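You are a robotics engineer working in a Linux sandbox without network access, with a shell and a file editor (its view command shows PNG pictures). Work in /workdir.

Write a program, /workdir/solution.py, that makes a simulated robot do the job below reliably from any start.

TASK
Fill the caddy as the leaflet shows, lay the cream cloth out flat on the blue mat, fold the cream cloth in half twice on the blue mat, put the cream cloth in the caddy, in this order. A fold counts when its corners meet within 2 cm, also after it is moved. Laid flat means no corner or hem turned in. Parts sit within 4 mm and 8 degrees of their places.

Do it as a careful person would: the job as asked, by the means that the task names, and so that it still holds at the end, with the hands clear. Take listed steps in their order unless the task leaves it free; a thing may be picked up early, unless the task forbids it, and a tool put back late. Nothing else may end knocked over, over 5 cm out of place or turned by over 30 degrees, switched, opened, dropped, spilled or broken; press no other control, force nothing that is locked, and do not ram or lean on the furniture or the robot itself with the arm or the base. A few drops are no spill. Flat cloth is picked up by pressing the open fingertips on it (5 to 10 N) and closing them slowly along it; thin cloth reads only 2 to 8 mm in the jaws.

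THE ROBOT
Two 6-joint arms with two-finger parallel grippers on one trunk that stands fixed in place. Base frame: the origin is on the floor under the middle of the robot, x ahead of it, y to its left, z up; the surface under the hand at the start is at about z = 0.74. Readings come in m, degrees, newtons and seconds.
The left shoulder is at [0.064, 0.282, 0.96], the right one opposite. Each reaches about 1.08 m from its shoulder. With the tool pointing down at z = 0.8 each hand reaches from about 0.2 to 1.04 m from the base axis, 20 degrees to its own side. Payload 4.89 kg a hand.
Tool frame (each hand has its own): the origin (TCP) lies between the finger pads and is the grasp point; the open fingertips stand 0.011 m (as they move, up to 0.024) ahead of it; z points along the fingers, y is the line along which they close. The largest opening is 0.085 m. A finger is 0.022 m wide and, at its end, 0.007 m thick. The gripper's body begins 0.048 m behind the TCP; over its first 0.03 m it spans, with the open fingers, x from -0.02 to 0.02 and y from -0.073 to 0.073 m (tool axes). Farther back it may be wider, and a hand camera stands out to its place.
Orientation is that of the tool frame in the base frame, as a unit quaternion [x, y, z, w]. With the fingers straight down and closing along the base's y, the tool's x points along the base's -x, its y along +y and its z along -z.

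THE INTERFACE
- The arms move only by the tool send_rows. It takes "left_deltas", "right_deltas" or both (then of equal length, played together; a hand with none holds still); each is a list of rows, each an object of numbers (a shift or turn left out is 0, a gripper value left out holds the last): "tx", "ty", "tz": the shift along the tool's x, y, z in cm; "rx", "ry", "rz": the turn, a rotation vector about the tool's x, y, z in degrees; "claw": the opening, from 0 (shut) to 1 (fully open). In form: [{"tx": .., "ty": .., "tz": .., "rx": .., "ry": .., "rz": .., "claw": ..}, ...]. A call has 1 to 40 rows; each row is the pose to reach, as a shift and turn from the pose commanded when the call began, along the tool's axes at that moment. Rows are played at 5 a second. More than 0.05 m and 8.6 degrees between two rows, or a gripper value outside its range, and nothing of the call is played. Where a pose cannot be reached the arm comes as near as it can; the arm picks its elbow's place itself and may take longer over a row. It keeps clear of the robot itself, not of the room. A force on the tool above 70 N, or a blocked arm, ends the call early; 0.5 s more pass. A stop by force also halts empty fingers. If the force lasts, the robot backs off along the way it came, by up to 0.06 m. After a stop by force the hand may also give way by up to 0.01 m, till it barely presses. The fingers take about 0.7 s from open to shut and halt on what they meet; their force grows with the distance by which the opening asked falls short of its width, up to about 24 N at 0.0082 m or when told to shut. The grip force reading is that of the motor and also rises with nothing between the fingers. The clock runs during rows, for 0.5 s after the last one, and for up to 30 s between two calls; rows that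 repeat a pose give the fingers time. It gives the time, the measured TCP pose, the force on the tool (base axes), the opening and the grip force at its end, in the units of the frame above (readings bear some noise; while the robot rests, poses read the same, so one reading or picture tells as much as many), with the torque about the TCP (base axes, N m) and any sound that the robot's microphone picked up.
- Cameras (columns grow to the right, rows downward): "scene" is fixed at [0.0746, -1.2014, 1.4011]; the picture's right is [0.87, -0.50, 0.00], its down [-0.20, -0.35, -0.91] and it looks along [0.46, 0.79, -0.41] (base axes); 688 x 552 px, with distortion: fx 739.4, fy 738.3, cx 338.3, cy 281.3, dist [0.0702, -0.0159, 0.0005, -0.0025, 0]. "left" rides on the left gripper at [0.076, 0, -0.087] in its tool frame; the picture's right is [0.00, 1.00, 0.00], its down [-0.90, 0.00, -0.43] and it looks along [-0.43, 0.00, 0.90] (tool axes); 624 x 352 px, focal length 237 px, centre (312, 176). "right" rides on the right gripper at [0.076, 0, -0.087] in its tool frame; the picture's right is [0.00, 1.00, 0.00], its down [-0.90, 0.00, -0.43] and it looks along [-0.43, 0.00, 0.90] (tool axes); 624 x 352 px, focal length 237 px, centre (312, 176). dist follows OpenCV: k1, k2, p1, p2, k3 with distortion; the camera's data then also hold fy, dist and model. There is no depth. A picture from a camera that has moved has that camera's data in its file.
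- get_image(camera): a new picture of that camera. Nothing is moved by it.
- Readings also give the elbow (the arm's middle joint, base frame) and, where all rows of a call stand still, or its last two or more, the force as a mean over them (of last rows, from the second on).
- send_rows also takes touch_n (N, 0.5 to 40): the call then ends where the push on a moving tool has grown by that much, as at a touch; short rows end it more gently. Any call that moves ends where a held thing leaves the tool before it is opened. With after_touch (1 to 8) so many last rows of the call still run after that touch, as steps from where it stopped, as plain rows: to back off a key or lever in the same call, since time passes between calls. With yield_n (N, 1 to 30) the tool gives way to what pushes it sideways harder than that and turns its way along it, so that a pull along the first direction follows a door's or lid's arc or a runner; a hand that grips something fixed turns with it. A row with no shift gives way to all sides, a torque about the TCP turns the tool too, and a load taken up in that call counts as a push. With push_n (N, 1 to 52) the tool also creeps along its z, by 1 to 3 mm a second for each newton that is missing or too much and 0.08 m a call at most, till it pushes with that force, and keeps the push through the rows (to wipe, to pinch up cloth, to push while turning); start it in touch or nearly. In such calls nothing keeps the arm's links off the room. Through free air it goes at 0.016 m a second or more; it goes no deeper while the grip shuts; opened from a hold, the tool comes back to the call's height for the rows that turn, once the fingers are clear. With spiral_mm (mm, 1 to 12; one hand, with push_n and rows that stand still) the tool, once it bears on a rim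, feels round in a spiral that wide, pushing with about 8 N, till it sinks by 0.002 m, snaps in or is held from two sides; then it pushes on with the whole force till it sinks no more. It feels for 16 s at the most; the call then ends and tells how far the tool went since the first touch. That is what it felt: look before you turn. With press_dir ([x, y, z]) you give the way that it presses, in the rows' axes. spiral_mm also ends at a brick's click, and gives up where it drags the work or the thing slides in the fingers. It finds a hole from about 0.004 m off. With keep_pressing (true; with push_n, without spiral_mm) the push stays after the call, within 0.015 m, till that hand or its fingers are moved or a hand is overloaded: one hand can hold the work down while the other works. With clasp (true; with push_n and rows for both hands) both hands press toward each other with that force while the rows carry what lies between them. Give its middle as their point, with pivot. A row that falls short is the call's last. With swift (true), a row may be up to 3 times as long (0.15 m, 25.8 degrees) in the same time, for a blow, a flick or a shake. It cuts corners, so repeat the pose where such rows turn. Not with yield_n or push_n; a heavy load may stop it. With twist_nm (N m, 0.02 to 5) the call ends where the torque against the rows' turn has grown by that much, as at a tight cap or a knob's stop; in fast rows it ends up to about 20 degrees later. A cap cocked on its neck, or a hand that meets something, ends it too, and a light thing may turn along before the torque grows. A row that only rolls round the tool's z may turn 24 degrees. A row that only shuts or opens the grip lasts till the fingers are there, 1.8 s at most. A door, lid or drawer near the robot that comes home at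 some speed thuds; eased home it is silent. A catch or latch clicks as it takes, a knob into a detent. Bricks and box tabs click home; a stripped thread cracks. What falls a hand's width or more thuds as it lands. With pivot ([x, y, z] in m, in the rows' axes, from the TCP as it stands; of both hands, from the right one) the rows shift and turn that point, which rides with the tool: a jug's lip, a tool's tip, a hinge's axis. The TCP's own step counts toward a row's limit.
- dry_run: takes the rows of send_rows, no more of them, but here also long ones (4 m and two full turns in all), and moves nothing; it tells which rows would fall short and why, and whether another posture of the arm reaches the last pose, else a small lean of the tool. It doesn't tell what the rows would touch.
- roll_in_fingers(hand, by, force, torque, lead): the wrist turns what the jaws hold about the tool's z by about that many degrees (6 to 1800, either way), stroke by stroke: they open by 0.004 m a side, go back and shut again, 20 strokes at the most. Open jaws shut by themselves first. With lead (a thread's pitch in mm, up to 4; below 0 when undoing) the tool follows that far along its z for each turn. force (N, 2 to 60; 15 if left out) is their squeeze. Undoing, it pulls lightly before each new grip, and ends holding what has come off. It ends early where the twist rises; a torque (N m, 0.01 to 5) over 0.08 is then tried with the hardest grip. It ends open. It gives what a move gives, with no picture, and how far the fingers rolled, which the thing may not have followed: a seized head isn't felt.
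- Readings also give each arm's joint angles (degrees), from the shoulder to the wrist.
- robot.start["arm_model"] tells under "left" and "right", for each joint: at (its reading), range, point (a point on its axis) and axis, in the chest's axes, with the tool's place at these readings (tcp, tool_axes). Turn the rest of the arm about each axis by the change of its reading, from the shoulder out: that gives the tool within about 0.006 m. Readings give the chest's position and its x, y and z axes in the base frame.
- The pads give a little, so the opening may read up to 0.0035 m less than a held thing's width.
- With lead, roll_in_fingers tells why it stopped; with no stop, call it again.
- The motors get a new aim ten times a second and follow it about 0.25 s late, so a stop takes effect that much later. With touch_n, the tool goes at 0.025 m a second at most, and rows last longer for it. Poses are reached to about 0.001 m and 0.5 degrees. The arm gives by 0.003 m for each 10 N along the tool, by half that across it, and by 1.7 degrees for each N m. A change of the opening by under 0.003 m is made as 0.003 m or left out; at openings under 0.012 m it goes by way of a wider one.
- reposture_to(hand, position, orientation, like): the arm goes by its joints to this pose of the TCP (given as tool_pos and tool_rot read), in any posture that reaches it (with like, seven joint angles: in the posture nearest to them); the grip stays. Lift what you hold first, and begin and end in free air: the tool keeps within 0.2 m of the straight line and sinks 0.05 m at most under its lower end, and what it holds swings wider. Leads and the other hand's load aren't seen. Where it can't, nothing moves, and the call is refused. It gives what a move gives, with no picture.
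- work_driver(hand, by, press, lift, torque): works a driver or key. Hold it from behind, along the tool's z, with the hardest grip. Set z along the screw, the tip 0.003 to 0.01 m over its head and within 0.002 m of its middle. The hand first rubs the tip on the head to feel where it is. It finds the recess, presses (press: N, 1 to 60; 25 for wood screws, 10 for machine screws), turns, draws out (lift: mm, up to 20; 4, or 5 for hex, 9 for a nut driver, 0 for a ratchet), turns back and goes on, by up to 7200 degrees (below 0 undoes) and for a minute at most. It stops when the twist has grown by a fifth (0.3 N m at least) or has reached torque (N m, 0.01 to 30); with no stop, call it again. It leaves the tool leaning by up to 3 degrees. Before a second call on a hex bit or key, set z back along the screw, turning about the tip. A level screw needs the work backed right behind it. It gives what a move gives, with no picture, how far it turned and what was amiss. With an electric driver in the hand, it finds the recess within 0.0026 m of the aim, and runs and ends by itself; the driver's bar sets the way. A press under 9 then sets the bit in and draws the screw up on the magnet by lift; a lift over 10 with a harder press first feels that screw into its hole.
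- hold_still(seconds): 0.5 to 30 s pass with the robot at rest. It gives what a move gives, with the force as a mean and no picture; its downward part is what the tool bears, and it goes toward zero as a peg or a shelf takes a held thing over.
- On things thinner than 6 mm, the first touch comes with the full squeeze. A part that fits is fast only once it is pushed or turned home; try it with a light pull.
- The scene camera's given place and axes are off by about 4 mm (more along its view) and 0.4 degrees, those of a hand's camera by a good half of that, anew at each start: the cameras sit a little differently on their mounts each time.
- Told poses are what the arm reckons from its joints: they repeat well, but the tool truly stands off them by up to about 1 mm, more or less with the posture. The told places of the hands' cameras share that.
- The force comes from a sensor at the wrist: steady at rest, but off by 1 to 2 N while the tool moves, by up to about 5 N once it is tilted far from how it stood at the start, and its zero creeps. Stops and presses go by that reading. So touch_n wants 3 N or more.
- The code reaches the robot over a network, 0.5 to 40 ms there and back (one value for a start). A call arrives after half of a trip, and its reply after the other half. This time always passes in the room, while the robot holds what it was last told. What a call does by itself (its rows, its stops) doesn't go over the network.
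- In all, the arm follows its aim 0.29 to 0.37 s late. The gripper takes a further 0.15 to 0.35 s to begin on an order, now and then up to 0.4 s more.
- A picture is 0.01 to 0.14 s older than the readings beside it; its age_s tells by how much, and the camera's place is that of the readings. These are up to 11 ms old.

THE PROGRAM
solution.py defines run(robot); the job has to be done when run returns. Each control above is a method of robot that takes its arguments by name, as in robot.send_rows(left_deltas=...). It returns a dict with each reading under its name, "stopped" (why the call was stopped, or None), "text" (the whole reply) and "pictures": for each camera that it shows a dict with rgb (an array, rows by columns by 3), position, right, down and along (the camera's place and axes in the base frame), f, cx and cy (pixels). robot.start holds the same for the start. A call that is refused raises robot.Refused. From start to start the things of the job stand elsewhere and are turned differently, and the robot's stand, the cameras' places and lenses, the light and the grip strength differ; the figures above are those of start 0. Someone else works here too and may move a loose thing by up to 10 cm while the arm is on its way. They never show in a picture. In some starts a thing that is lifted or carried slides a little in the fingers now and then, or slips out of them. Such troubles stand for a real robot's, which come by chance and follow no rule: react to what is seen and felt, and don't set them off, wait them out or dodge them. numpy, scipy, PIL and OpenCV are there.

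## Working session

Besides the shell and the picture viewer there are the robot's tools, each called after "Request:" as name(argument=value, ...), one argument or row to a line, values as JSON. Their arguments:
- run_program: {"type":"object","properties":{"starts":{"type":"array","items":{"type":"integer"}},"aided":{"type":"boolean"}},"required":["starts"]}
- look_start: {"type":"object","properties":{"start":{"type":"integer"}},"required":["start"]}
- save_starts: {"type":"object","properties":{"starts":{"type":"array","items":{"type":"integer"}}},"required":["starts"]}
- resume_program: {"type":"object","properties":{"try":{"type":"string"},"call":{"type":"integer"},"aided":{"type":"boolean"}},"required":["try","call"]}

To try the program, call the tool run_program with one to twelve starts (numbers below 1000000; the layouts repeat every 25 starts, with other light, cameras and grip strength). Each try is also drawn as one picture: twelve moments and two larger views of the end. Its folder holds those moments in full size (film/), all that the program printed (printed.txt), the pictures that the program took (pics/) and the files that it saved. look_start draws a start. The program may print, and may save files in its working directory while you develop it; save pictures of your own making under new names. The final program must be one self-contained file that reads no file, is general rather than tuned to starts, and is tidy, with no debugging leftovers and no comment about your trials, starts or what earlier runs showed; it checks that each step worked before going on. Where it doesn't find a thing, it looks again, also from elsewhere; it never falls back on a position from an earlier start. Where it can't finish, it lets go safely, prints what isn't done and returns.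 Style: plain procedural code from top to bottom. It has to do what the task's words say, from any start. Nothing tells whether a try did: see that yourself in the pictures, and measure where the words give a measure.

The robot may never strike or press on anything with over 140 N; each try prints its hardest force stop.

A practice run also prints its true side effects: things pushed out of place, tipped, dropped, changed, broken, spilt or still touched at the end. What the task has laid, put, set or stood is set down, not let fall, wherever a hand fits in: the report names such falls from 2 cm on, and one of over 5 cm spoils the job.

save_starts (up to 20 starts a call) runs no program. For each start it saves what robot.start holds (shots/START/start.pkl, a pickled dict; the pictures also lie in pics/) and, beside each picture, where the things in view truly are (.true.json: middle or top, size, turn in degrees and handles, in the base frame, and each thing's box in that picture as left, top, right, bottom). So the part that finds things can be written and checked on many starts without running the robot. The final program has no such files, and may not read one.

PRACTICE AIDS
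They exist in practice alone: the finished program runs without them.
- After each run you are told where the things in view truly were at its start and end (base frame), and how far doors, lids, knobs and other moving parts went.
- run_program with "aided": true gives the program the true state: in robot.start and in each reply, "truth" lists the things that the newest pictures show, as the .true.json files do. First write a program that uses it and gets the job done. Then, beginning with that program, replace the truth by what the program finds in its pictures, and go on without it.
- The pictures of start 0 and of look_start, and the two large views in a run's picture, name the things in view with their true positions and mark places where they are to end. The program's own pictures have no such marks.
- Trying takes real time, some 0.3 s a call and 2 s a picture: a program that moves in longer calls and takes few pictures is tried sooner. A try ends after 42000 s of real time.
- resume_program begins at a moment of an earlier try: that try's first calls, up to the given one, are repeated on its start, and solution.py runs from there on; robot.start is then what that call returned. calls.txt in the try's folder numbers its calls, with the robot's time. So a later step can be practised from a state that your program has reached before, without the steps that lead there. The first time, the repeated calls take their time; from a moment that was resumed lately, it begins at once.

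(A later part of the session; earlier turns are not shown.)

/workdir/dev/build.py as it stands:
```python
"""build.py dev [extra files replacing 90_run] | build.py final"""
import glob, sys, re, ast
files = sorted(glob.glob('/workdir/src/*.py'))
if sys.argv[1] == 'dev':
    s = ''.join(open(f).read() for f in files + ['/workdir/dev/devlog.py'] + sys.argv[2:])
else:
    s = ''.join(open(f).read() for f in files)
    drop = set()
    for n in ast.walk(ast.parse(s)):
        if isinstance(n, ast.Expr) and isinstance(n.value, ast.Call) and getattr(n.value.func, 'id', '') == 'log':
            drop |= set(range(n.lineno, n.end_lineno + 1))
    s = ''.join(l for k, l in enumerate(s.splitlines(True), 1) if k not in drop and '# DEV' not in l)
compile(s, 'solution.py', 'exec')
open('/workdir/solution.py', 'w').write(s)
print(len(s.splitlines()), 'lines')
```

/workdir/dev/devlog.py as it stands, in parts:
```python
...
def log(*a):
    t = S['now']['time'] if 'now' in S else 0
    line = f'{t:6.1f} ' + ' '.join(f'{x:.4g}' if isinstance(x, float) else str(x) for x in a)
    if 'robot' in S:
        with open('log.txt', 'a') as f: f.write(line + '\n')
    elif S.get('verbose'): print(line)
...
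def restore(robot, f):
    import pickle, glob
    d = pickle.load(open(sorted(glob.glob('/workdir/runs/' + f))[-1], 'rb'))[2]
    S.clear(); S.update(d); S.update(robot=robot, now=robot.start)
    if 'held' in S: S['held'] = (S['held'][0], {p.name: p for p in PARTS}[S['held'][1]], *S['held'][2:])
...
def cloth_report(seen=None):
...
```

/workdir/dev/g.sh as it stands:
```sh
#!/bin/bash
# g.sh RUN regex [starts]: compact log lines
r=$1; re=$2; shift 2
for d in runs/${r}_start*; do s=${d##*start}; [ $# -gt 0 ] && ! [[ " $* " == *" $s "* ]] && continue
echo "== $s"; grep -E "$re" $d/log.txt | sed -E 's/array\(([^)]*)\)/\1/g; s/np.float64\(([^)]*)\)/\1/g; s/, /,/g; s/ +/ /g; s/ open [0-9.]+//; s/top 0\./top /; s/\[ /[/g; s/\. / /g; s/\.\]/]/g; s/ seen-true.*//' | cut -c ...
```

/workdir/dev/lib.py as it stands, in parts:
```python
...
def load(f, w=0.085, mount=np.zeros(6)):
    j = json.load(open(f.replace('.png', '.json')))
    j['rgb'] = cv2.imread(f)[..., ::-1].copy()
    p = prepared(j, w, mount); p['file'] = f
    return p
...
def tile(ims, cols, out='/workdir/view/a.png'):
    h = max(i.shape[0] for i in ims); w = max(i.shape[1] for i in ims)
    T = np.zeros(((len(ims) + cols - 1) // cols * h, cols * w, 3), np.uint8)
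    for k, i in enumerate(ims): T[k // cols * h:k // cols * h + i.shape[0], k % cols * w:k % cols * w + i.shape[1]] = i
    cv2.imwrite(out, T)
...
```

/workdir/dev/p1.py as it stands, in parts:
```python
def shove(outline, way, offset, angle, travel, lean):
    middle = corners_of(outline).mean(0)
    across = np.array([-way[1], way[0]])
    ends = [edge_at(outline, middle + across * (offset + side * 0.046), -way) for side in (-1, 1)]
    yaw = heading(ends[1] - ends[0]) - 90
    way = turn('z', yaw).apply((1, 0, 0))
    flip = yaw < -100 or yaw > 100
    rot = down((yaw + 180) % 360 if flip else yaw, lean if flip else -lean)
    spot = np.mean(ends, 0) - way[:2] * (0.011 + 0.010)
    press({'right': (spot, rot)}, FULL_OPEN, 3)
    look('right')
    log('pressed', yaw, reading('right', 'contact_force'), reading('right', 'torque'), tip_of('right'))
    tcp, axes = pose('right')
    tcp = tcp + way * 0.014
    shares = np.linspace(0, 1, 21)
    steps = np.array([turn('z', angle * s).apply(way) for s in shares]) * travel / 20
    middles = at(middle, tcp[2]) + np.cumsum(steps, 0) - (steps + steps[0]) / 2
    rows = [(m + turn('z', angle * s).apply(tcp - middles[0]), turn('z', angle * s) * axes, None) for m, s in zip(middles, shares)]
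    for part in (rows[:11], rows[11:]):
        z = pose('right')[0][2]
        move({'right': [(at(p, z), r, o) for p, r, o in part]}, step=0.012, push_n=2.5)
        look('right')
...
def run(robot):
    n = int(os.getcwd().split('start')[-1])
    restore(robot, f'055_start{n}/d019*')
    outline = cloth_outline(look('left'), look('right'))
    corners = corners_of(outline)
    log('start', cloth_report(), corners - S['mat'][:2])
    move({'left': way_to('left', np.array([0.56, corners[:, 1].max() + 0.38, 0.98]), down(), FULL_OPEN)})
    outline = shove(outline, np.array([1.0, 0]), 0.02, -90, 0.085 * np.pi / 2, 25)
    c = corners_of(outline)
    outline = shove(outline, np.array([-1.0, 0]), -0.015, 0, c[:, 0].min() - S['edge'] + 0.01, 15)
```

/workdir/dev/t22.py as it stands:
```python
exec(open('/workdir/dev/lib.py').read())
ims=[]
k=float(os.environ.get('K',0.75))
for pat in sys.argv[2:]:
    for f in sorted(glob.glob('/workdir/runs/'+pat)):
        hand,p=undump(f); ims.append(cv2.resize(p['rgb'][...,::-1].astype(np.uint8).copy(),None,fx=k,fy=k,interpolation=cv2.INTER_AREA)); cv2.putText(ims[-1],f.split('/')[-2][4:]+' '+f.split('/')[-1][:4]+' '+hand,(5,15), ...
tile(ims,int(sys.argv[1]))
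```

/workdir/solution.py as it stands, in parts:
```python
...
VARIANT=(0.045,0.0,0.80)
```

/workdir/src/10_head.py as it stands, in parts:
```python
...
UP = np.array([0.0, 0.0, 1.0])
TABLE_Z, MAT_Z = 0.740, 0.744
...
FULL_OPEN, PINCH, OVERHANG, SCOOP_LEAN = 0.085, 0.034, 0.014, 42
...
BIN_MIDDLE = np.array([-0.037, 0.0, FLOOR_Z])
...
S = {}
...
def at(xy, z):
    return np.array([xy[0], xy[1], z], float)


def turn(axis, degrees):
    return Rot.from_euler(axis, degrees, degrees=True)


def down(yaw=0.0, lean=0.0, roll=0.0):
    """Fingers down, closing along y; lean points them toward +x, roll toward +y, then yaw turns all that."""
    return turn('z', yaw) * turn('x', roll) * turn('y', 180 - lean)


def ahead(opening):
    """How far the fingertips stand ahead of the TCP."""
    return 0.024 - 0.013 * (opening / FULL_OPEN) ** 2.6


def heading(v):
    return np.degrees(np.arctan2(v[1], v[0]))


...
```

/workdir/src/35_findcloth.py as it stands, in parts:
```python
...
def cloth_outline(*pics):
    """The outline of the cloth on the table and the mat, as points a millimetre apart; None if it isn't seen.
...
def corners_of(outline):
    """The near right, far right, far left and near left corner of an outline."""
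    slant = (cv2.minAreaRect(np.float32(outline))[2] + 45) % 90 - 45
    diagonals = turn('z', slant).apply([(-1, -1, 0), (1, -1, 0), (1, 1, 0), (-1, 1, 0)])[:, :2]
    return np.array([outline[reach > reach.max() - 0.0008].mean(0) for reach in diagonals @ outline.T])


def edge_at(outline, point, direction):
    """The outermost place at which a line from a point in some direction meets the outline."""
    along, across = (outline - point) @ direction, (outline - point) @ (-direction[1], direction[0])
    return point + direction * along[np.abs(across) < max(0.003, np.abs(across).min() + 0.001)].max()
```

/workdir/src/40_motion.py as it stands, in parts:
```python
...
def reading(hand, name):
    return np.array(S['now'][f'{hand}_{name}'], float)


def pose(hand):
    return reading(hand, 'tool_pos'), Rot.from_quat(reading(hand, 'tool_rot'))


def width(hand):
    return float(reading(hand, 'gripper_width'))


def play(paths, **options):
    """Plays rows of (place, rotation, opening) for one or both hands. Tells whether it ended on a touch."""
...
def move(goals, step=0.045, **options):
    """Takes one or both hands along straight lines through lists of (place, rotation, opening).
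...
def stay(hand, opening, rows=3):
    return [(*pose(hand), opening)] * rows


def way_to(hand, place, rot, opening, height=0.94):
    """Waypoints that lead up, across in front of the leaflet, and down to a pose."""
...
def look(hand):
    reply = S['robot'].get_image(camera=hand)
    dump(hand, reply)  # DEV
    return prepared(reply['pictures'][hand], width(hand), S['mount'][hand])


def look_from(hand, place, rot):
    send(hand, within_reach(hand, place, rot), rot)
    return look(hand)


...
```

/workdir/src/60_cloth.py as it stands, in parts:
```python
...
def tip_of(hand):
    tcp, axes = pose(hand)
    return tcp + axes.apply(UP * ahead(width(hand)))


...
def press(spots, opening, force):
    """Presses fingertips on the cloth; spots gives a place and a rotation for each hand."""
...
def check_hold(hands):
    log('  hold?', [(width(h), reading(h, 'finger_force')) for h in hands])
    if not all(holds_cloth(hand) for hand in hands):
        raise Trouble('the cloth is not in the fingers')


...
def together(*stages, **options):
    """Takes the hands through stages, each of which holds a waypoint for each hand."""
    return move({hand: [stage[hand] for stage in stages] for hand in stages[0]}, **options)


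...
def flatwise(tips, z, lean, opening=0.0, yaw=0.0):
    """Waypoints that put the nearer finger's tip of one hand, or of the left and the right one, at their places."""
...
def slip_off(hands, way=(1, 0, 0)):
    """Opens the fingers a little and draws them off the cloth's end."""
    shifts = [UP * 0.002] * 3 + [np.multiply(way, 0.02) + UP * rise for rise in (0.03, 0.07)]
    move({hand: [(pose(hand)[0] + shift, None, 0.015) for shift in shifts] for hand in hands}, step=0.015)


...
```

View /workdir/view/a.png

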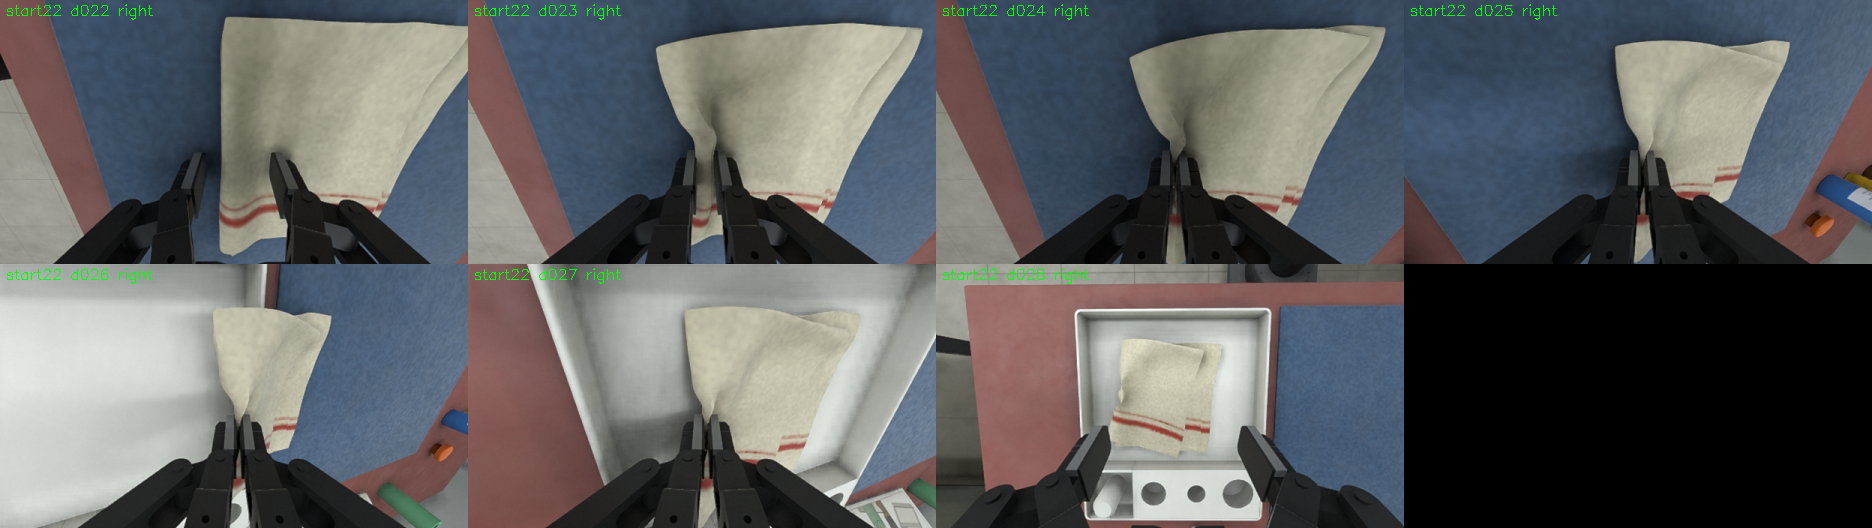

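```bash
cd /workdir
cat > dev/p3.py <<'E'

def stow(outline):
    gap, push, inset = S['V1'], S['V2'], S['V3']
    corners = corners_of(outline)
    edge = edge_at(outline, np.array([corners[:, 0].mean(), corners[1, 1] + inset]), np.array([1.0, 0]))
    move({'left': way_to('left', np.array([0.56, corners[:, 1].max() + 0.38, 0.98]), down(), FULL_OPEN)})
    press({'right': (edge - (gap / 2 - 0.006, 0), turn('y', 2) * down(-90))}, gap, 7)
    log('  pressed', reading('right', 'contact_force'), reading('right', 'torque'))
    tcp, axes = pose('right')
    play({'right': [(tcp - ((gap - opening) / 2, 0, ahead(gap) - ahead(opening)), axes, opening)
                    for opening in np.r_[np.linspace(gap, gap - push, 7)[1:], gap - push, gap - push]]}, push_n=7)
    look('right')
    log('  pushed', width('right'), reading('right', 'contact_force'), reading('right', 'torque'), cloth_report())
    crest = tip_of('right')[0]
    side = edge_at(outline, np.array([crest, corners[:, 1].mean()]), np.array([0, -1.0]))
    move({'right': [(pose('right')[0] + UP * z, None, None) for z in (0.01, 0.06)]}, step=0.01)

    def jaw(tip, z, lean, opening, yaw=90):
        return flatwise({'right': tip}, z, lean, opening, yaw)

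    together(jaw(side - (0, 0.04), 0.80, 45, 0.04), jaw(side - (0, 0.04), 0.751, 45, 0.04))
    look('right'); S['robot'].get_image(camera='scene')
    log('  before', cloth_report())
    together(jaw(side + (0, 0.014), 0.751, 45, 0.04), step=0.008)
    look('right')
    together(*[jaw(side + (0, 0.018), 0.754, 45, opening) for opening in (0.04, 0.03, 0.02, 0.01, 0.006, 0.006, 0.006)])
    play({'right': stay('right', 0, 1)})
    look('right')
    check_hold(['right'])
    log('  gathered', cloth_report())
    place, rot = S['caddy']
    middle, yaw = place + rot.apply(BIN_MIDDLE), heading(rot.apply((0, 1, 0)))
    dx = crest - corners[:, 0].mean()

    def over_bin(y, z, lean):
        return jaw(middle + rot.apply((dx, y, 0)), z, lean, 0, yaw)

    together(jaw(side, 0.775, 45, 0), over_bin(0.17, 0.81, 40), over_bin(0.10, 0.81, 35), step=0.015)
    look('right')
    log('  over', width('right'), cloth_report())
    together(over_bin(0.03, 0.79, 30), over_bin(-0.02, 0.77, 30), over_bin(-0.055, 0.753, 30), step=0.012)
    look('right')
    log('  laid', width('right'), cloth_report())
    slip_off(['right'], rot.apply((0, -1, 0)))
    look_from('right', middle + (0.02, 0, 0.17), down(0, -20))
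    log('  END', cloth_report())

def run(robot):
    n = int(os.getcwd().split('start')[-1])
    restore(robot, f'055_start{n}/d019*')
    S['V1'], S['V2'], S['V3'] = VARIANT
    outline = cloth_outline(look('left'), look('right'))
    log('start', VARIANT, cloth_report())
    stow(outline)
E
echo "VARIANT=(0.085,0.036,0.03)" > dev/v.py; python3 dev/build.py dev dev/p3.py dev/v.py
```

```text
1557 lines
```

Request:
resume_program(
  try="055_start22",
  call=70,
  aided=true,
)

```text
start 22: the program ran to its end; ended at 172 s after 26 calls; force stops 0; side effects: none; picture: runs/059_start22/film.png
truly, at the start (base frame, m): blue starch bottle middle [0.719, 0.116, 0.803], turned -119.0 degrees; yellow stain stick middle [0.725, 0.19, 0.786], turned -103.0 degrees; round clothes brush middle [0.732, 0.266, 0.793], turned 7.0 degrees; green lint roll middle [0.911, 0.003, 0.79], turned 108.0 degrees; orange stopper middle [0.818, 0.143, 0.752], turned -146.0 degrees; cream cloth middle [0.53, 0.192, 0.74], its own corners [[0.394, 0.366, 0.717], [0.391, 0.026, 0.73], [0.669, 0.022, 0.745], [0.664, 0.364, 0.741]], 100% lying open; blue mat top [0.625, -0.155, 0.744], turned -90.0 degrees; caddy top [0.573, -0.525, 0.744], turned -90.0 degrees; caddy middle [0.61, -0.525, 0.772], turned -90.0 degrees
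truly, at the end (base frame, m): blue starch bottle middle [0.719, 0.116, 0.803], turned -119.0 degrees; yellow stain stick middle [0.725, 0.19, 0.786], turned -103.0 degrees; round clothes brush middle [0.732, 0.266, 0.793], turned 7.0 degrees; green lint roll middle [0.911, 0.003, 0.79], turned 108.0 degrees; orange stopper middle [0.818, 0.143, 0.752], turned -146.0 degrees; cream cloth middle [0.58, -0.492, 0.753], its own corners [[0.632, -0.603, 0.747], [0.628, -0.598, 0.747], [0.637, -0.585, 0.746], [0.681, -0.438, 0.762]], 26% lying open; blue mat top [0.625, -0.155, 0.744], turned -90.0 degrees; caddy top [0.573, -0.525, 0.744], turned -90.0 degrees; caddy middle [0.61, -0.525, 0.772], turned -90.0 degrees; leaflet middle [0.933, -0.306, 0.873], turned -102.0 degrees
```

```bash
cd /workdir; W=190 dev/g.sh 059 .; python3 dev/t22.py 4 '059_start22/d02[2-9]*'
```

```text
== 22
 129.2 start (0.085,0.036,0.03) at [42,24,3] [[-3,3,1],[7,-1,-2],[-2,1,-2],[-3,-2,2]] top 762 SPREAD 11
 142.4 pressed [-1.3 -1.2 8.4] [-0.03 -0.05 -0.04]
 144.7 pushed 0.0464 [1.1 -0.5 5.9] [0.03 -0.07 -0.04] at [18,24,4] [[0,4,2],[0,-1,-1],[0,2,-3],[1,-4,4]] top 773 SPREAD 9
 146.1 SETTLED stopped in row 4 (right hand): the held thing left the tool; the commanded pose is now the measured one [(0.0492,0.)]
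 151.4 before at [36,23,3] [[0,4,1],[1,-1,-1],[0,1,-2],[0,-3,2]] top 761 SPREAD 7
 157.1 hold? [(0.0024,29.)]
 157.1 gathered at [37,26,16] [[-4,2,10],[0,-1,-11],[1,-1,-15],[3,-1,15]] top 775 SPREAD 30
 162.3 over 0.0024 true [[2,-279,80],[9,-278,63],[69,-176,1],[9,-281,86]] top 83 PAIRS [-7 -1] [-60 -105]
 166.1 laid 0.0032 true [[3,-435,25],[12,-430,12],[56,-282,18],[10,-434,32]] top 802 PAIRS [-9 -5] [-46 -152]
 172.4 END true [[3,-443,3],[12,-430,2],[56,-283,18],[7,-448,3]] top 802 PAIRS [-9 -13] [-49 -165]
```

View /workdir/view/a.png

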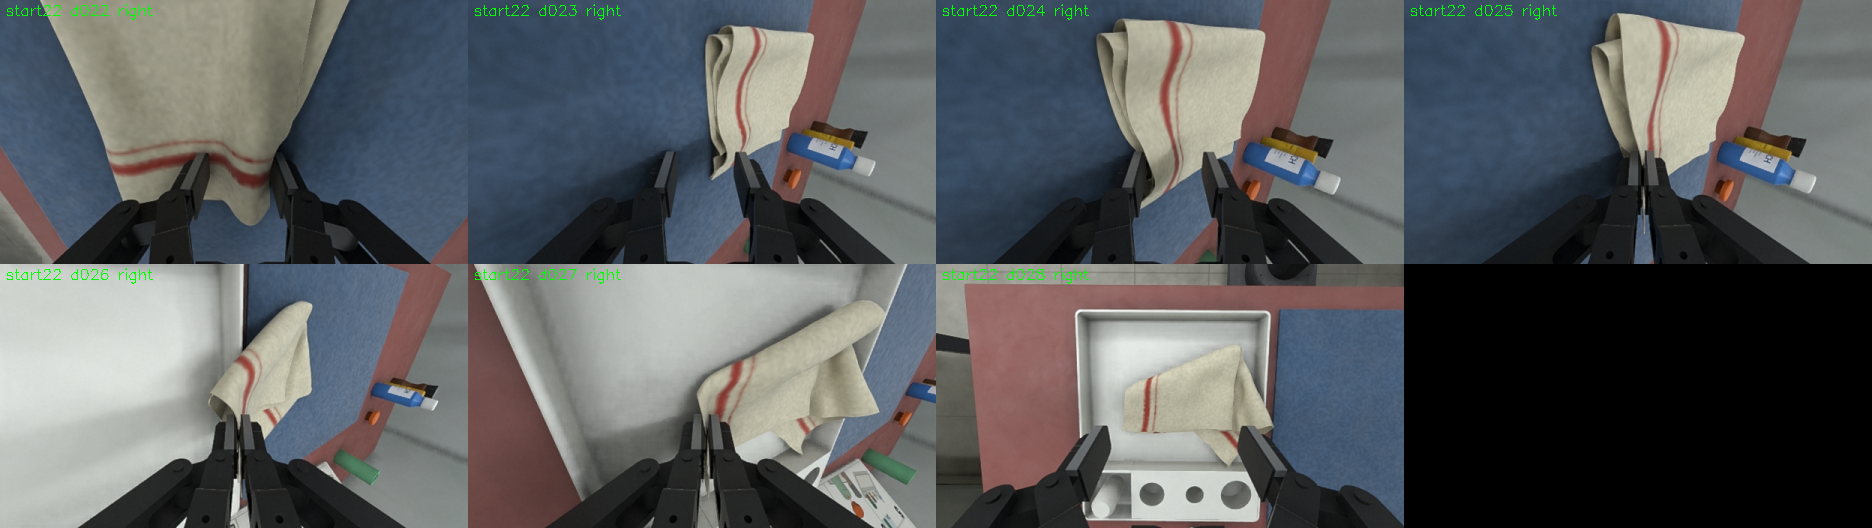

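```bash
cd /workdir
python3 - <<'E'
s=open('dev/p3.py').read()
a=s.index("    move({'left': way_to"); b=s.index("    def jaw")
s=s[:a]+'''    move({'right': way_to('right', np.array([corners[1, 0] - 0.05, corners[1, 1] - 0.2, 0.9]), down(0, 0, 30), 0.035)})
    press({'left': (edge - (gap / 2 - 0.006, 0), turn('y', 2) * down(-90))}, gap, 7)
    log('  pressed', reading('left', 'contact_force'), reading('left', 'torque'))
    tcp, axes = pose('left')
    play({'left': [(tcp - ((gap - opening) / 2, 0, ahead(gap) - ahead(opening)), axes, opening)
                    for opening in np.r_[np.linspace(gap, gap - push, 7)[1:], gap - push, gap - push]]}, push_n=7)
    look('left')
    log('  pushed', width('left'), reading('left', 'contact_force'), reading('left', 'torque'), cloth_report())
    crest = tip_of('left')[0]
    side = edge_at(outline, np.array([crest, corners[:, 1].mean()]), np.array([0, -1.0]))

'''+s[b:]
a=s.index("    together(jaw(side - (0, 0.04), 0.80"); b=s.index("    place, rot = S['caddy']")
s=s[:a]+'''    together(jaw(side - (0, 0.04), 0.80, 50, 0.035), jaw(side - (0, 0.02), 0.752, 50, 0.035))
    look('right'); S['robot'].get_image(camera='scene')
    log('  before', cloth_report())
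    together(jaw(side + (0, 0.014), 0.752, 50, 0.035), step=0.008)
    look('right')
    log('  in', tip_of('right'), S['now']['text'][:200])
    together(*[jaw(side + (0, 0.018), z, 50, opening) for z, opening in ((0.756, 0.03), (0.76, 0.02), (0.762, 0.01), (0.762, 0.006), (0.762, 0.006), (0.762, 0.006))])
    play({'right': stay('right', 0, 1)})
    look('right')
    check_hold(['right'])
    log('  gathered', cloth_report())
    move({'left': [(pose('left')[0] + shift, None, None) for shift in ((0, 0.005, 0.02), (0, 0.05, 0.08), (0, 0.15, 0.15))]}, step=0.02)
    log('  alone', cloth_report())
'''+s[b:]
s=s.replace("jaw(side, 0.775, 45, 0)","jaw(side, 0.775, 50, 0)")
open('dev/p3.py','w').write(s)
E
echo "VARIANT=(0.085,0.036,0.055)" > dev/v.py; python3 dev/build.py dev dev/p3.py dev/v.py
```

```text
1559 lines
```

Request:
resume_program(
  try="055_start22",
  call=70,
  aided=true,
)

```text
start 22: the program ran to its end; ended at 170 s after 26 calls; force stops 0; side effects: none; picture: runs/060_start22/film.png
truly, at the start (base frame, m): blue starch bottle middle [0.719, 0.116, 0.803], turned -119.0 degrees; yellow stain stick middle [0.725, 0.19, 0.786], turned -103.0 degrees; round clothes brush middle [0.732, 0.266, 0.793], turned 7.0 degrees; green lint roll middle [0.911, 0.003, 0.79], turned 108.0 degrees; orange stopper middle [0.818, 0.143, 0.752], turned -146.0 degrees; cream cloth middle [0.53, 0.192, 0.74], its own corners [[0.394, 0.366, 0.717], [0.391, 0.026, 0.73], [0.669, 0.022, 0.745], [0.664, 0.364, 0.741]], 100% lying open; blue mat top [0.625, -0.155, 0.744], turned -90.0 degrees; caddy top [0.573, -0.525, 0.744], turned -90.0 degrees; caddy middle [0.61, -0.525, 0.772], turned -90.0 degrees
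truly, at the end (base frame, m): blue starch bottle middle [0.719, 0.116, 0.803], turned -119.0 degrees; yellow stain stick middle [0.725, 0.19, 0.786], turned -103.0 degrees; round clothes brush middle [0.732, 0.266, 0.793], turned 7.0 degrees; green lint roll middle [0.911, 0.003, 0.79], turned 108.0 degrees; orange stopper middle [0.818, 0.143, 0.752], turned -146.0 degrees; cream cloth middle [0.586, -0.487, 0.753], its own corners [[0.624, -0.603, 0.749], [0.623, -0.597, 0.748], [0.633, -0.594, 0.746], [0.681, -0.432, 0.771]], 25% lying open; blue mat top [0.625, -0.155, 0.744], turned -90.0 degrees; caddy top [0.573, -0.525, 0.744], turned -90.0 degrees; caddy middle [0.61, -0.525, 0.772], turned -90.0 degrees; leaflet middle [0.933, -0.306, 0.873], turned -102.0 degrees
```

```bash
cd /workdir; W=190 dev/g.sh 060 .; python3 dev/t22.py 4 '060_start22/d02[2-9]*'
```

```text
== 22
 129.2 start (0.085,0.036,0.055) at [42,24,3] [[-3,3,1],[7,-1,-2],[-2,1,-2],[-3,-2,2]] top 762 SPREAD 11
 139.4 pressed [-0.8 0.2 9.3] [0.06 -0.1 0.03]
 141.7 pushed 0.046 [2.9 1.5 7.1] [-0.04 0.02 0.02] at [33,30,7] [[-4,2,6],[3,1,-5],[0,2,-6],[0,-4,5]] top 77 SPREAD 13
 143.7 before at [33,30,7] [[-4,2,6],[3,1,-5],[0,2,-6],[0,-4,6]] top 77 SPREAD 13
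 145.5 in [0.6205 -0.1115 0.7659] time: 145.5
left_tool_pos: [0.6207,-0.0763,0.7665]
left_tool_rot: [0.708,0.706,-0.019,-0.004]
left_contact_force: [1.6,5.5,8.3]
left_torque: [-0.84,-0.01,-0.01]
left_gripper_width: 0.0456
lef
 149.4 hold? [(0.0024,28.6)]
 149.4 gathered at [27,27,13] [[-1,3,9],[-3,-2,-7],[1,2,-12],[2,-2,11]] top 776 SPREAD 23
 150.7 SETTLED stopped in row 4 (left hand): the held thing left the tool; the commanded pose is now the measured one [(0.0492,0.)]
 153.6 alone at [31,28,16] [[-3,3,9],[-5,-5,-9],[5,1,-15],[3,1,14]] top 777 SPREAD 29
 158.6 over 0.0024 true [[-3,-282,75],[-1,-291,61],[81,-147,1],[1,-274,88]] top 832 PAIRS [-2 9] [-80 -127]
 162.4 laid 0.0032 true [[-2,-436,23],[5,-440,13],[56,-278,30],[3,-431,33]] top 799 PAIRS [-7 4] [-53 -153]
 170.3 END true [[-2,-442,4],[8,-439,2],[56,-277,27],[-1,-448,5]] top 805 PAIRS [-10 -3] [-57 -171]
```

View /workdir/view/a.png

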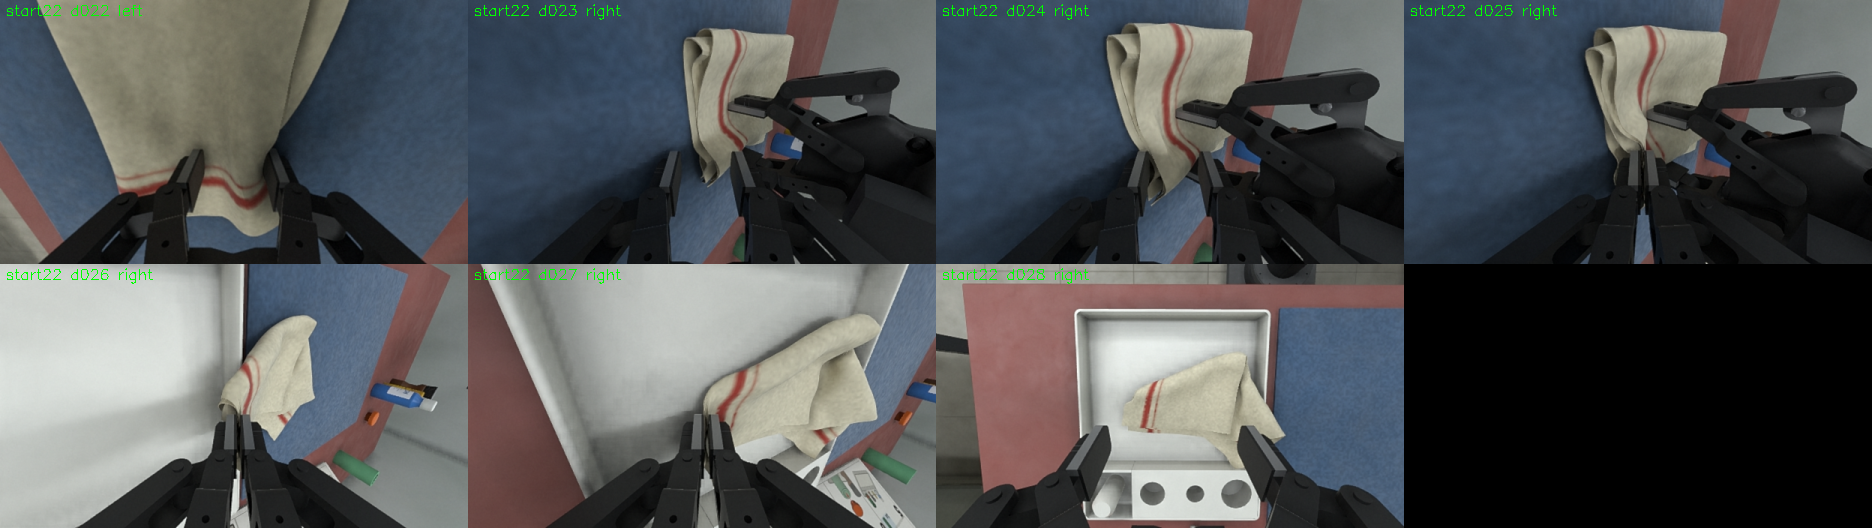

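```bash
cd /workdir
python3 - <<'E'
s=open('dev/p1.py').read()
s=s.replace("-90, 0.085 * np.pi / 2, 25)","-90, 0.085 * np.pi / 2, VARIANT[0])").replace("+ 0.01, 15)","+ 0.01, VARIANT[1])").replace("(0.011 + 0.010)","(0.011 + 0.008)").replace("way * 0.014","way * 0.012")
open('dev/p1.py','w').write(s)
E
echo "VARIANT=(0,0)" > dev/v.py; python3 dev/build.py dev dev/p1.py dev/v.py
```

```text
1545 lines
```

Request:
resume_program(
  try="055_start22",
  call=70,
  aided=true,
)

```text
start 22: the program ran to its end; ended at 183 s after 33 calls; force stops 0; side effects: none; picture: runs/061_start22/film.png
truly, at the start (base frame, m): blue starch bottle middle [0.719, 0.116, 0.803], turned -119.0 degrees; yellow stain stick middle [0.725, 0.19, 0.786], turned -103.0 degrees; round clothes brush middle [0.732, 0.266, 0.793], turned 7.0 degrees; green lint roll middle [0.911, 0.003, 0.79], turned 108.0 degrees; orange stopper middle [0.818, 0.143, 0.752], turned -146.0 degrees; cream cloth middle [0.53, 0.192, 0.74], its own corners [[0.394, 0.366, 0.717], [0.391, 0.026, 0.73], [0.669, 0.022, 0.745], [0.664, 0.364, 0.741]], 100% lying open; blue mat top [0.625, -0.155, 0.744], turned -90.0 degrees; caddy top [0.573, -0.525, 0.744], turned -90.0 degrees; caddy middle [0.61, -0.525, 0.772], turned -90.0 degrees
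truly, at the end (base frame, m): blue starch bottle middle [0.719, 0.116, 0.803], turned -119.0 degrees; yellow stain stick middle [0.725, 0.19, 0.786], turned -103.0 degrees; round clothes brush middle [0.732, 0.266, 0.793], turned 7.0 degrees; green lint roll middle [0.911, 0.003, 0.79], turned 108.0 degrees; orange stopper middle [0.818, 0.143, 0.752], turned -146.0 degrees; cream cloth middle [0.632, -0.072, 0.754], its own corners [[0.549, -0.126, 0.748], [0.557, -0.125, 0.748], [0.551, -0.133, 0.745], [0.559, -0.126, 0.745]], 21% lying open; blue mat top [0.625, -0.155, 0.744], turned -90.0 degrees; caddy top [0.573, -0.525, 0.744], turned -90.0 degrees; caddy middle [0.61, -0.525, 0.772], turned -90.0 degrees; leaflet middle [0.933, -0.306, 0.873], turned -102.0 degrees
```

```bash
cd /workdir; W=190 dev/g.sh 061 'arc|end|pressed'; python3 dev/t22.py 4 '061_start22/d02[2346789]*' '061_start22/d031*'
```

```text
== 22
 141.5 pressed 1.868 [-1.5 -1 5 ] [0.07 0 0 ] [0.5084 -0.032 0.744 ]
 144.5 arc [-3.1 0.4 3.5] [-0.01 -0.07 0.01] [0.6193 -0.0011 0.7442] at [39,-6,3] [[-1,4,1],[5,-6,-2],[0,1,-2],[-4,0,2]] top 78 SPREAD 12
 147.3 arc [-1.3 2.1 2.7] [-0.01 -0.01 -0.05] [0.7104 -0.0514 0.7443] at [21,-13,2] [[1,4,2],[4,-7,-1],[2,3,-1],[-7,1,2]] top 797 SPREAD 14
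 155.1 end [0.0657 0.0214] [0.0681 0.0662] [-59,31,124,-173]
 167.2 pressed -176.3 [-1.7 0.3 4 ] [-0.14 -0.08 -0.04] [0.7532 -0.0723 0.7443]
 170.1 arc [2.5 -0.6 3.7] [0.05 -0.05 -0.01] [0.6524 -0.0787 0.7439] at [-42,22,2] [[2,4,2],[1,-8,-1],[5,0,-1],[-7,5,2]] top 784 SPREAD 16
 172.9 arc [1.9 -0.2 2.4] [0.09 -0.03 -0.05] [0.563 -0.0849 0.7442] at [-72,31,6] [[3,2,3],[-5,-3,-3],[5,-1,-5],[-4,1,4]] top 78 SPREAD 13
 178.6 end [-0.1103 0.0545] [0.0085 0.0715] [-86,-3,86,-178]
```

View /workdir/view/a.png

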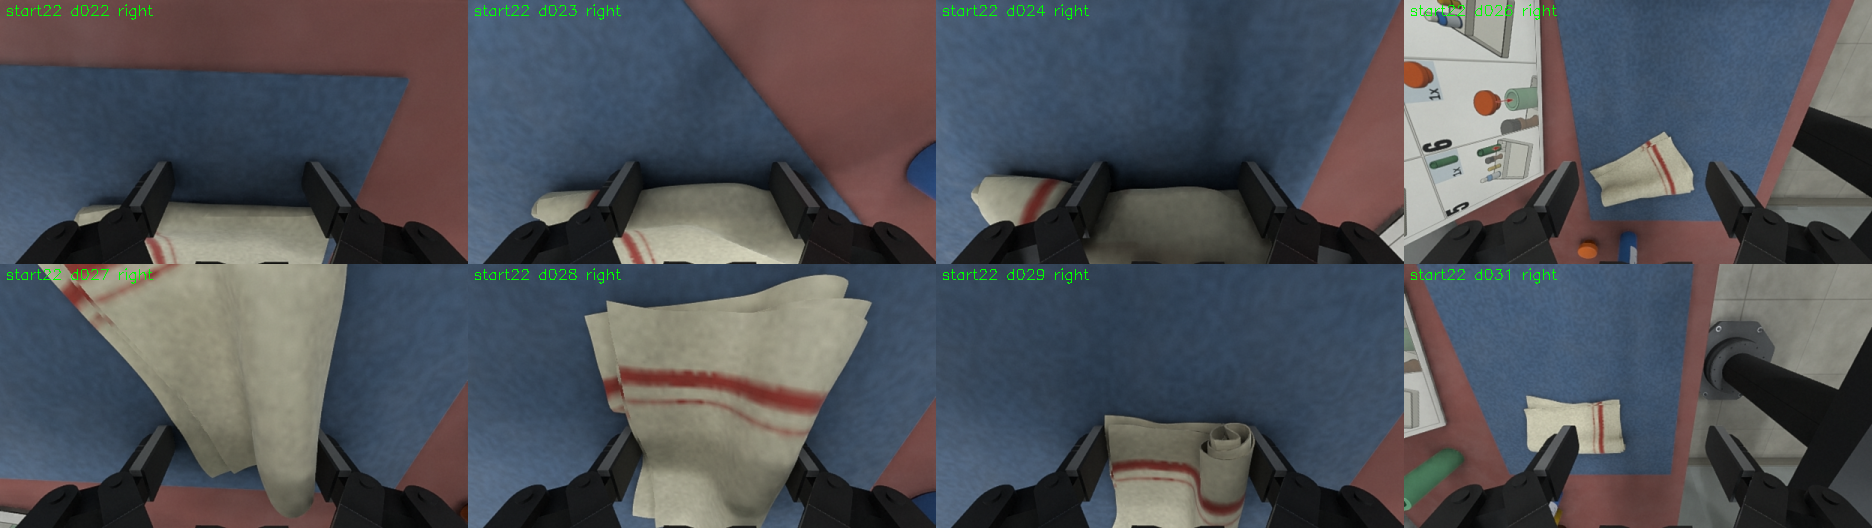

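```bash
cd /workdir
python3 - <<'E'
s=open('dev/p3.py').read()
a=s.index("    press({'left'"); b=s.index("    look('left')")
s=s[:a]+'''    lean = S['V4']
    rot = turn('y', 2) * turn('x', -lean) * down(-90)

    def astride(opening, rise):
        heel = rot.apply((0.011, 0, ahead(opening)))
        return at(edge - (gap - 0.006 - opening / 2, 0), MAT_Z + 0.0015 + rise) - heel, rot, opening

    move({'left': way_to('left', *astride(gap, 0.05)) + [astride(gap, 0.012), astride(gap, 0.002)]})
    floor = [float(v) for v in rot.inv().apply(-UP)]
    for _ in range(6):
        play({'left': stay('left', gap)}, push_n=6, press_dir=floor)
        if reading('left', 'contact_force')[2] > 4:
            break
    log('  pressed', pose('left')[0] - astride(gap, 0)[0], reading('left', 'contact_force'), reading('left', 'torque'))
    rise = (pose('left')[0] - astride(gap, 0)[0])[2]
    play({'left': [astride(opening, rise) for opening in np.r_[np.linspace(gap, gap - push, 7)[1:], gap - push, gap - push]]}, push_n=6, press_dir=floor)
'''+s[b:]
s=s.replace("S['V3'] = VARIANT","S['V3'], S['V4'] = VARIANT").replace("S['now']['text'][:200]","reading('left','contact_force'), cloth_report()")
open('dev/p3.py','w').write(s)
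E
echo "VARIANT=(0.085,0.036,0.028,30)" > dev/v.py; python3 dev/build.py dev dev/p3.py dev/v.py
```

```text
1570 lines
```

Request:
resume_program(
  try="055_start22",
  call=70,
  aided=true,
)

```text
start 22: the program ran to its end; ended at 170 s after 24 calls; force stops 0; side effects: none; picture: runs/062_start22/film.png
truly, at the start (base frame, m): blue starch bottle middle [0.719, 0.116, 0.803], turned -119.0 degrees; yellow stain stick middle [0.725, 0.19, 0.786], turned -103.0 degrees; round clothes brush middle [0.732, 0.266, 0.793], turned 7.0 degrees; green lint roll middle [0.911, 0.003, 0.79], turned 108.0 degrees; orange stopper middle [0.818, 0.143, 0.752], turned -146.0 degrees; cream cloth middle [0.53, 0.192, 0.74], its own corners [[0.394, 0.366, 0.717], [0.391, 0.026, 0.73], [0.669, 0.022, 0.745], [0.664, 0.364, 0.741]], 100% lying open; blue mat top [0.625, -0.155, 0.744], turned -90.0 degrees; caddy top [0.573, -0.525, 0.744], turned -90.0 degrees; caddy middle [0.61, -0.525, 0.772], turned -90.0 degrees
truly, at the end (base frame, m): blue starch bottle middle [0.719, 0.116, 0.803], turned -119.0 degrees; yellow stain stick middle [0.725, 0.19, 0.786], turned -103.0 degrees; round clothes brush middle [0.732, 0.266, 0.793], turned 7.0 degrees; green lint roll middle [0.911, 0.003, 0.79], turned 108.0 degrees; orange stopper middle [0.818, 0.143, 0.752], turned -146.0 degrees; cream cloth middle [0.573, -0.489, 0.755], its own corners [[0.609, -0.606, 0.747], [0.611, -0.599, 0.746], [0.595, -0.594, 0.746], [0.666, -0.402, 0.751]], 23% lying open; blue mat top [0.625, -0.155, 0.744], turned -90.0 degrees; caddy top [0.573, -0.525, 0.744], turned -90.0 degrees; caddy middle [0.61, -0.525, 0.772], turned -90.0 degrees; leaflet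 middle [0.933, -0.306, 0.873], turned -102.0 degrees
```

```bash
cd /workdir; W=190 dev/g.sh 062 .; python3 dev/t22.py 4 '062_start22/d02[2-9]*'
```

```text
== 22
 129.2 start (0.085,0.036,0.028,30) at [42,24,3] [[-3,3,1],[7,-1,-2],[-2,1,-2],[-3,-2,2]] top 762 SPREAD 11
 138.8 pressed [0.0008 0.0002 -0.0011] [0.5 -0.5 9.3] [0 0.08 -0.1 ]
 141.1 pushed 0.046 [5.7 -1.6 4.8] [-0.11 0.14 -0.17] at [20,25,3] [[-3,3,1],[2,-1,-1],[0,2,-2],[1,-4,2]] top 771 SPREAD 7
 143.1 before at [20,25,3] [[-3,3,1],[2,-1,-1],[-1,2,-2],[0,-4,2]] top 771 SPREAD 7
 144.8 in [0.621 -0.1095 0.7653] [5.2 -1.2 4.6] at [18,26,4] [[-1,3,1],[0,0,-2],[0,1,-3],[0,-4,2]] top 773 SPREAD 7
 148.1 hold? [(0.0024,28.5)]
 148.1 gathered at [16,24,13] [[1,3,4],[-6,1,-4],[0,3,-12],[3,-6,13]] top 778 SPREAD 26
 149.6 SETTLED stopped in row 4 (left hand): the held thing left the tool; the commanded pose is now the measured one [(0.0496,0.)]
 152.5 alone at [18,26,15] [[4,3,7],[-9,-1,-7],[-2,2,-14],[6,-3,16]] top 778 SPREAD 31
 157.5 over 0.0024 true [[-6,-278,72],[-24,-290,55],[54,-125,1],[-5,-281,83]] top 827 PAIRS [18 12] [-59 -156]
 161.3 laid 0.0029 true [[-10,-438,15],[-31,-438,2],[41,-247,8],[-6,-434,29]] top 806 PAIRS [21 0] [-47 -187]
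 169.6 END true [[-14,-444,2],[-30,-439,2],[41,-247,7],[-16,-451,3]] top 806 PAIRS [16 -5] [-57 -204]
```

View /workdir/view/a.png

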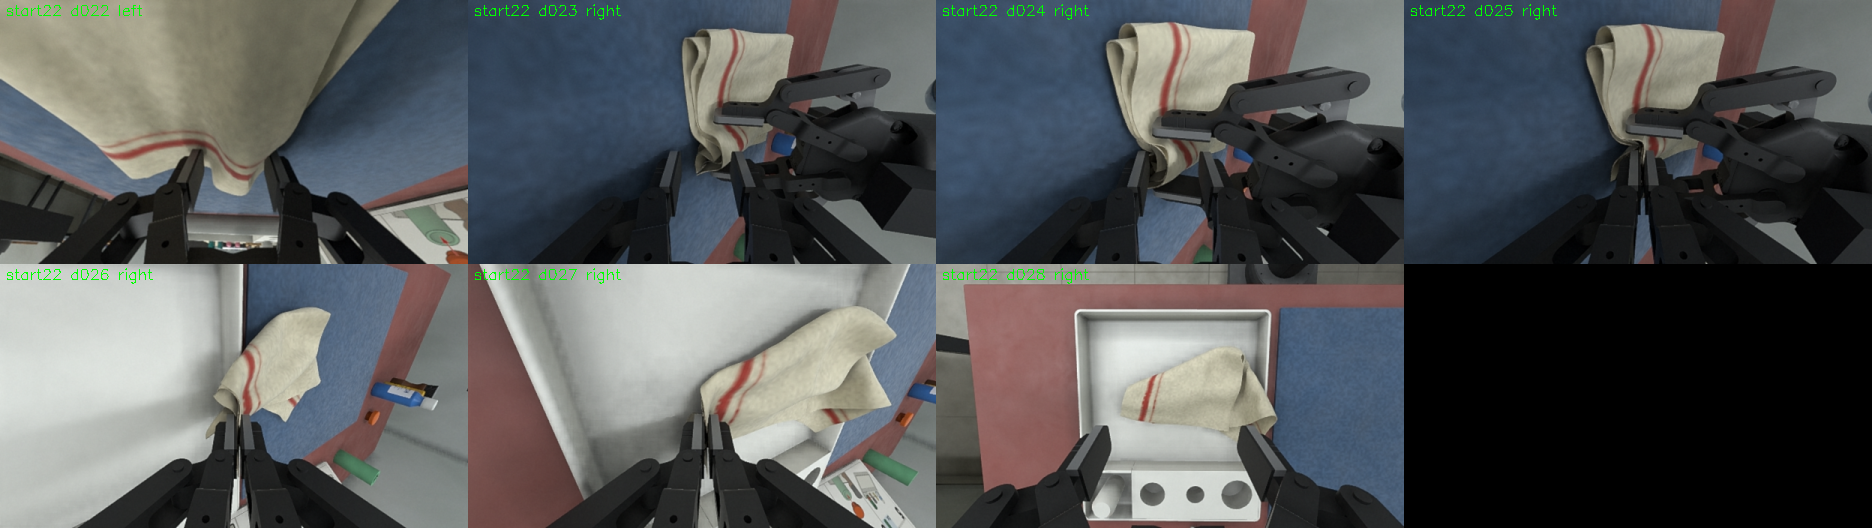

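```bash
cd /workdir; cat > dev/t26.py <<'E'
# t26.py cols scale l,t,r,b patterns
exec(open('/workdir/dev/lib.py').read())
ims=[]; k=float(sys.argv[2]); l,t,r,b=map(int,sys.argv[3].split(','))
for pat in sys.argv[4:]:
    for f in sorted(glob.glob('/workdir/runs/'+pat)):
        hand,raw,d=pickle.load(open(f,'rb')); im=np.asarray(raw['rgb'])[t:b,l:r,::-1].astype(np.float32)
        im=(255*(im/255)**0.7).astype(np.uint8)
        ims.append(cv2.resize(im,None,fx=k,fy=k,interpolation=cv2.INTER_CUBIC)); cv2.putText(ims[-1],f.split('/')[-2][:3]+f.split('/')[-2][9:].rjust(4)+' '+f.split('/')[-1][:4],(5,15),0,.5,(0,255,0))
tile(ims,int(sys.argv[1]))
E
python3 dev/t26.py 3 2.6 220,100,390,280 '062_start22/d02[345]*'
```

```text
(no output)
```

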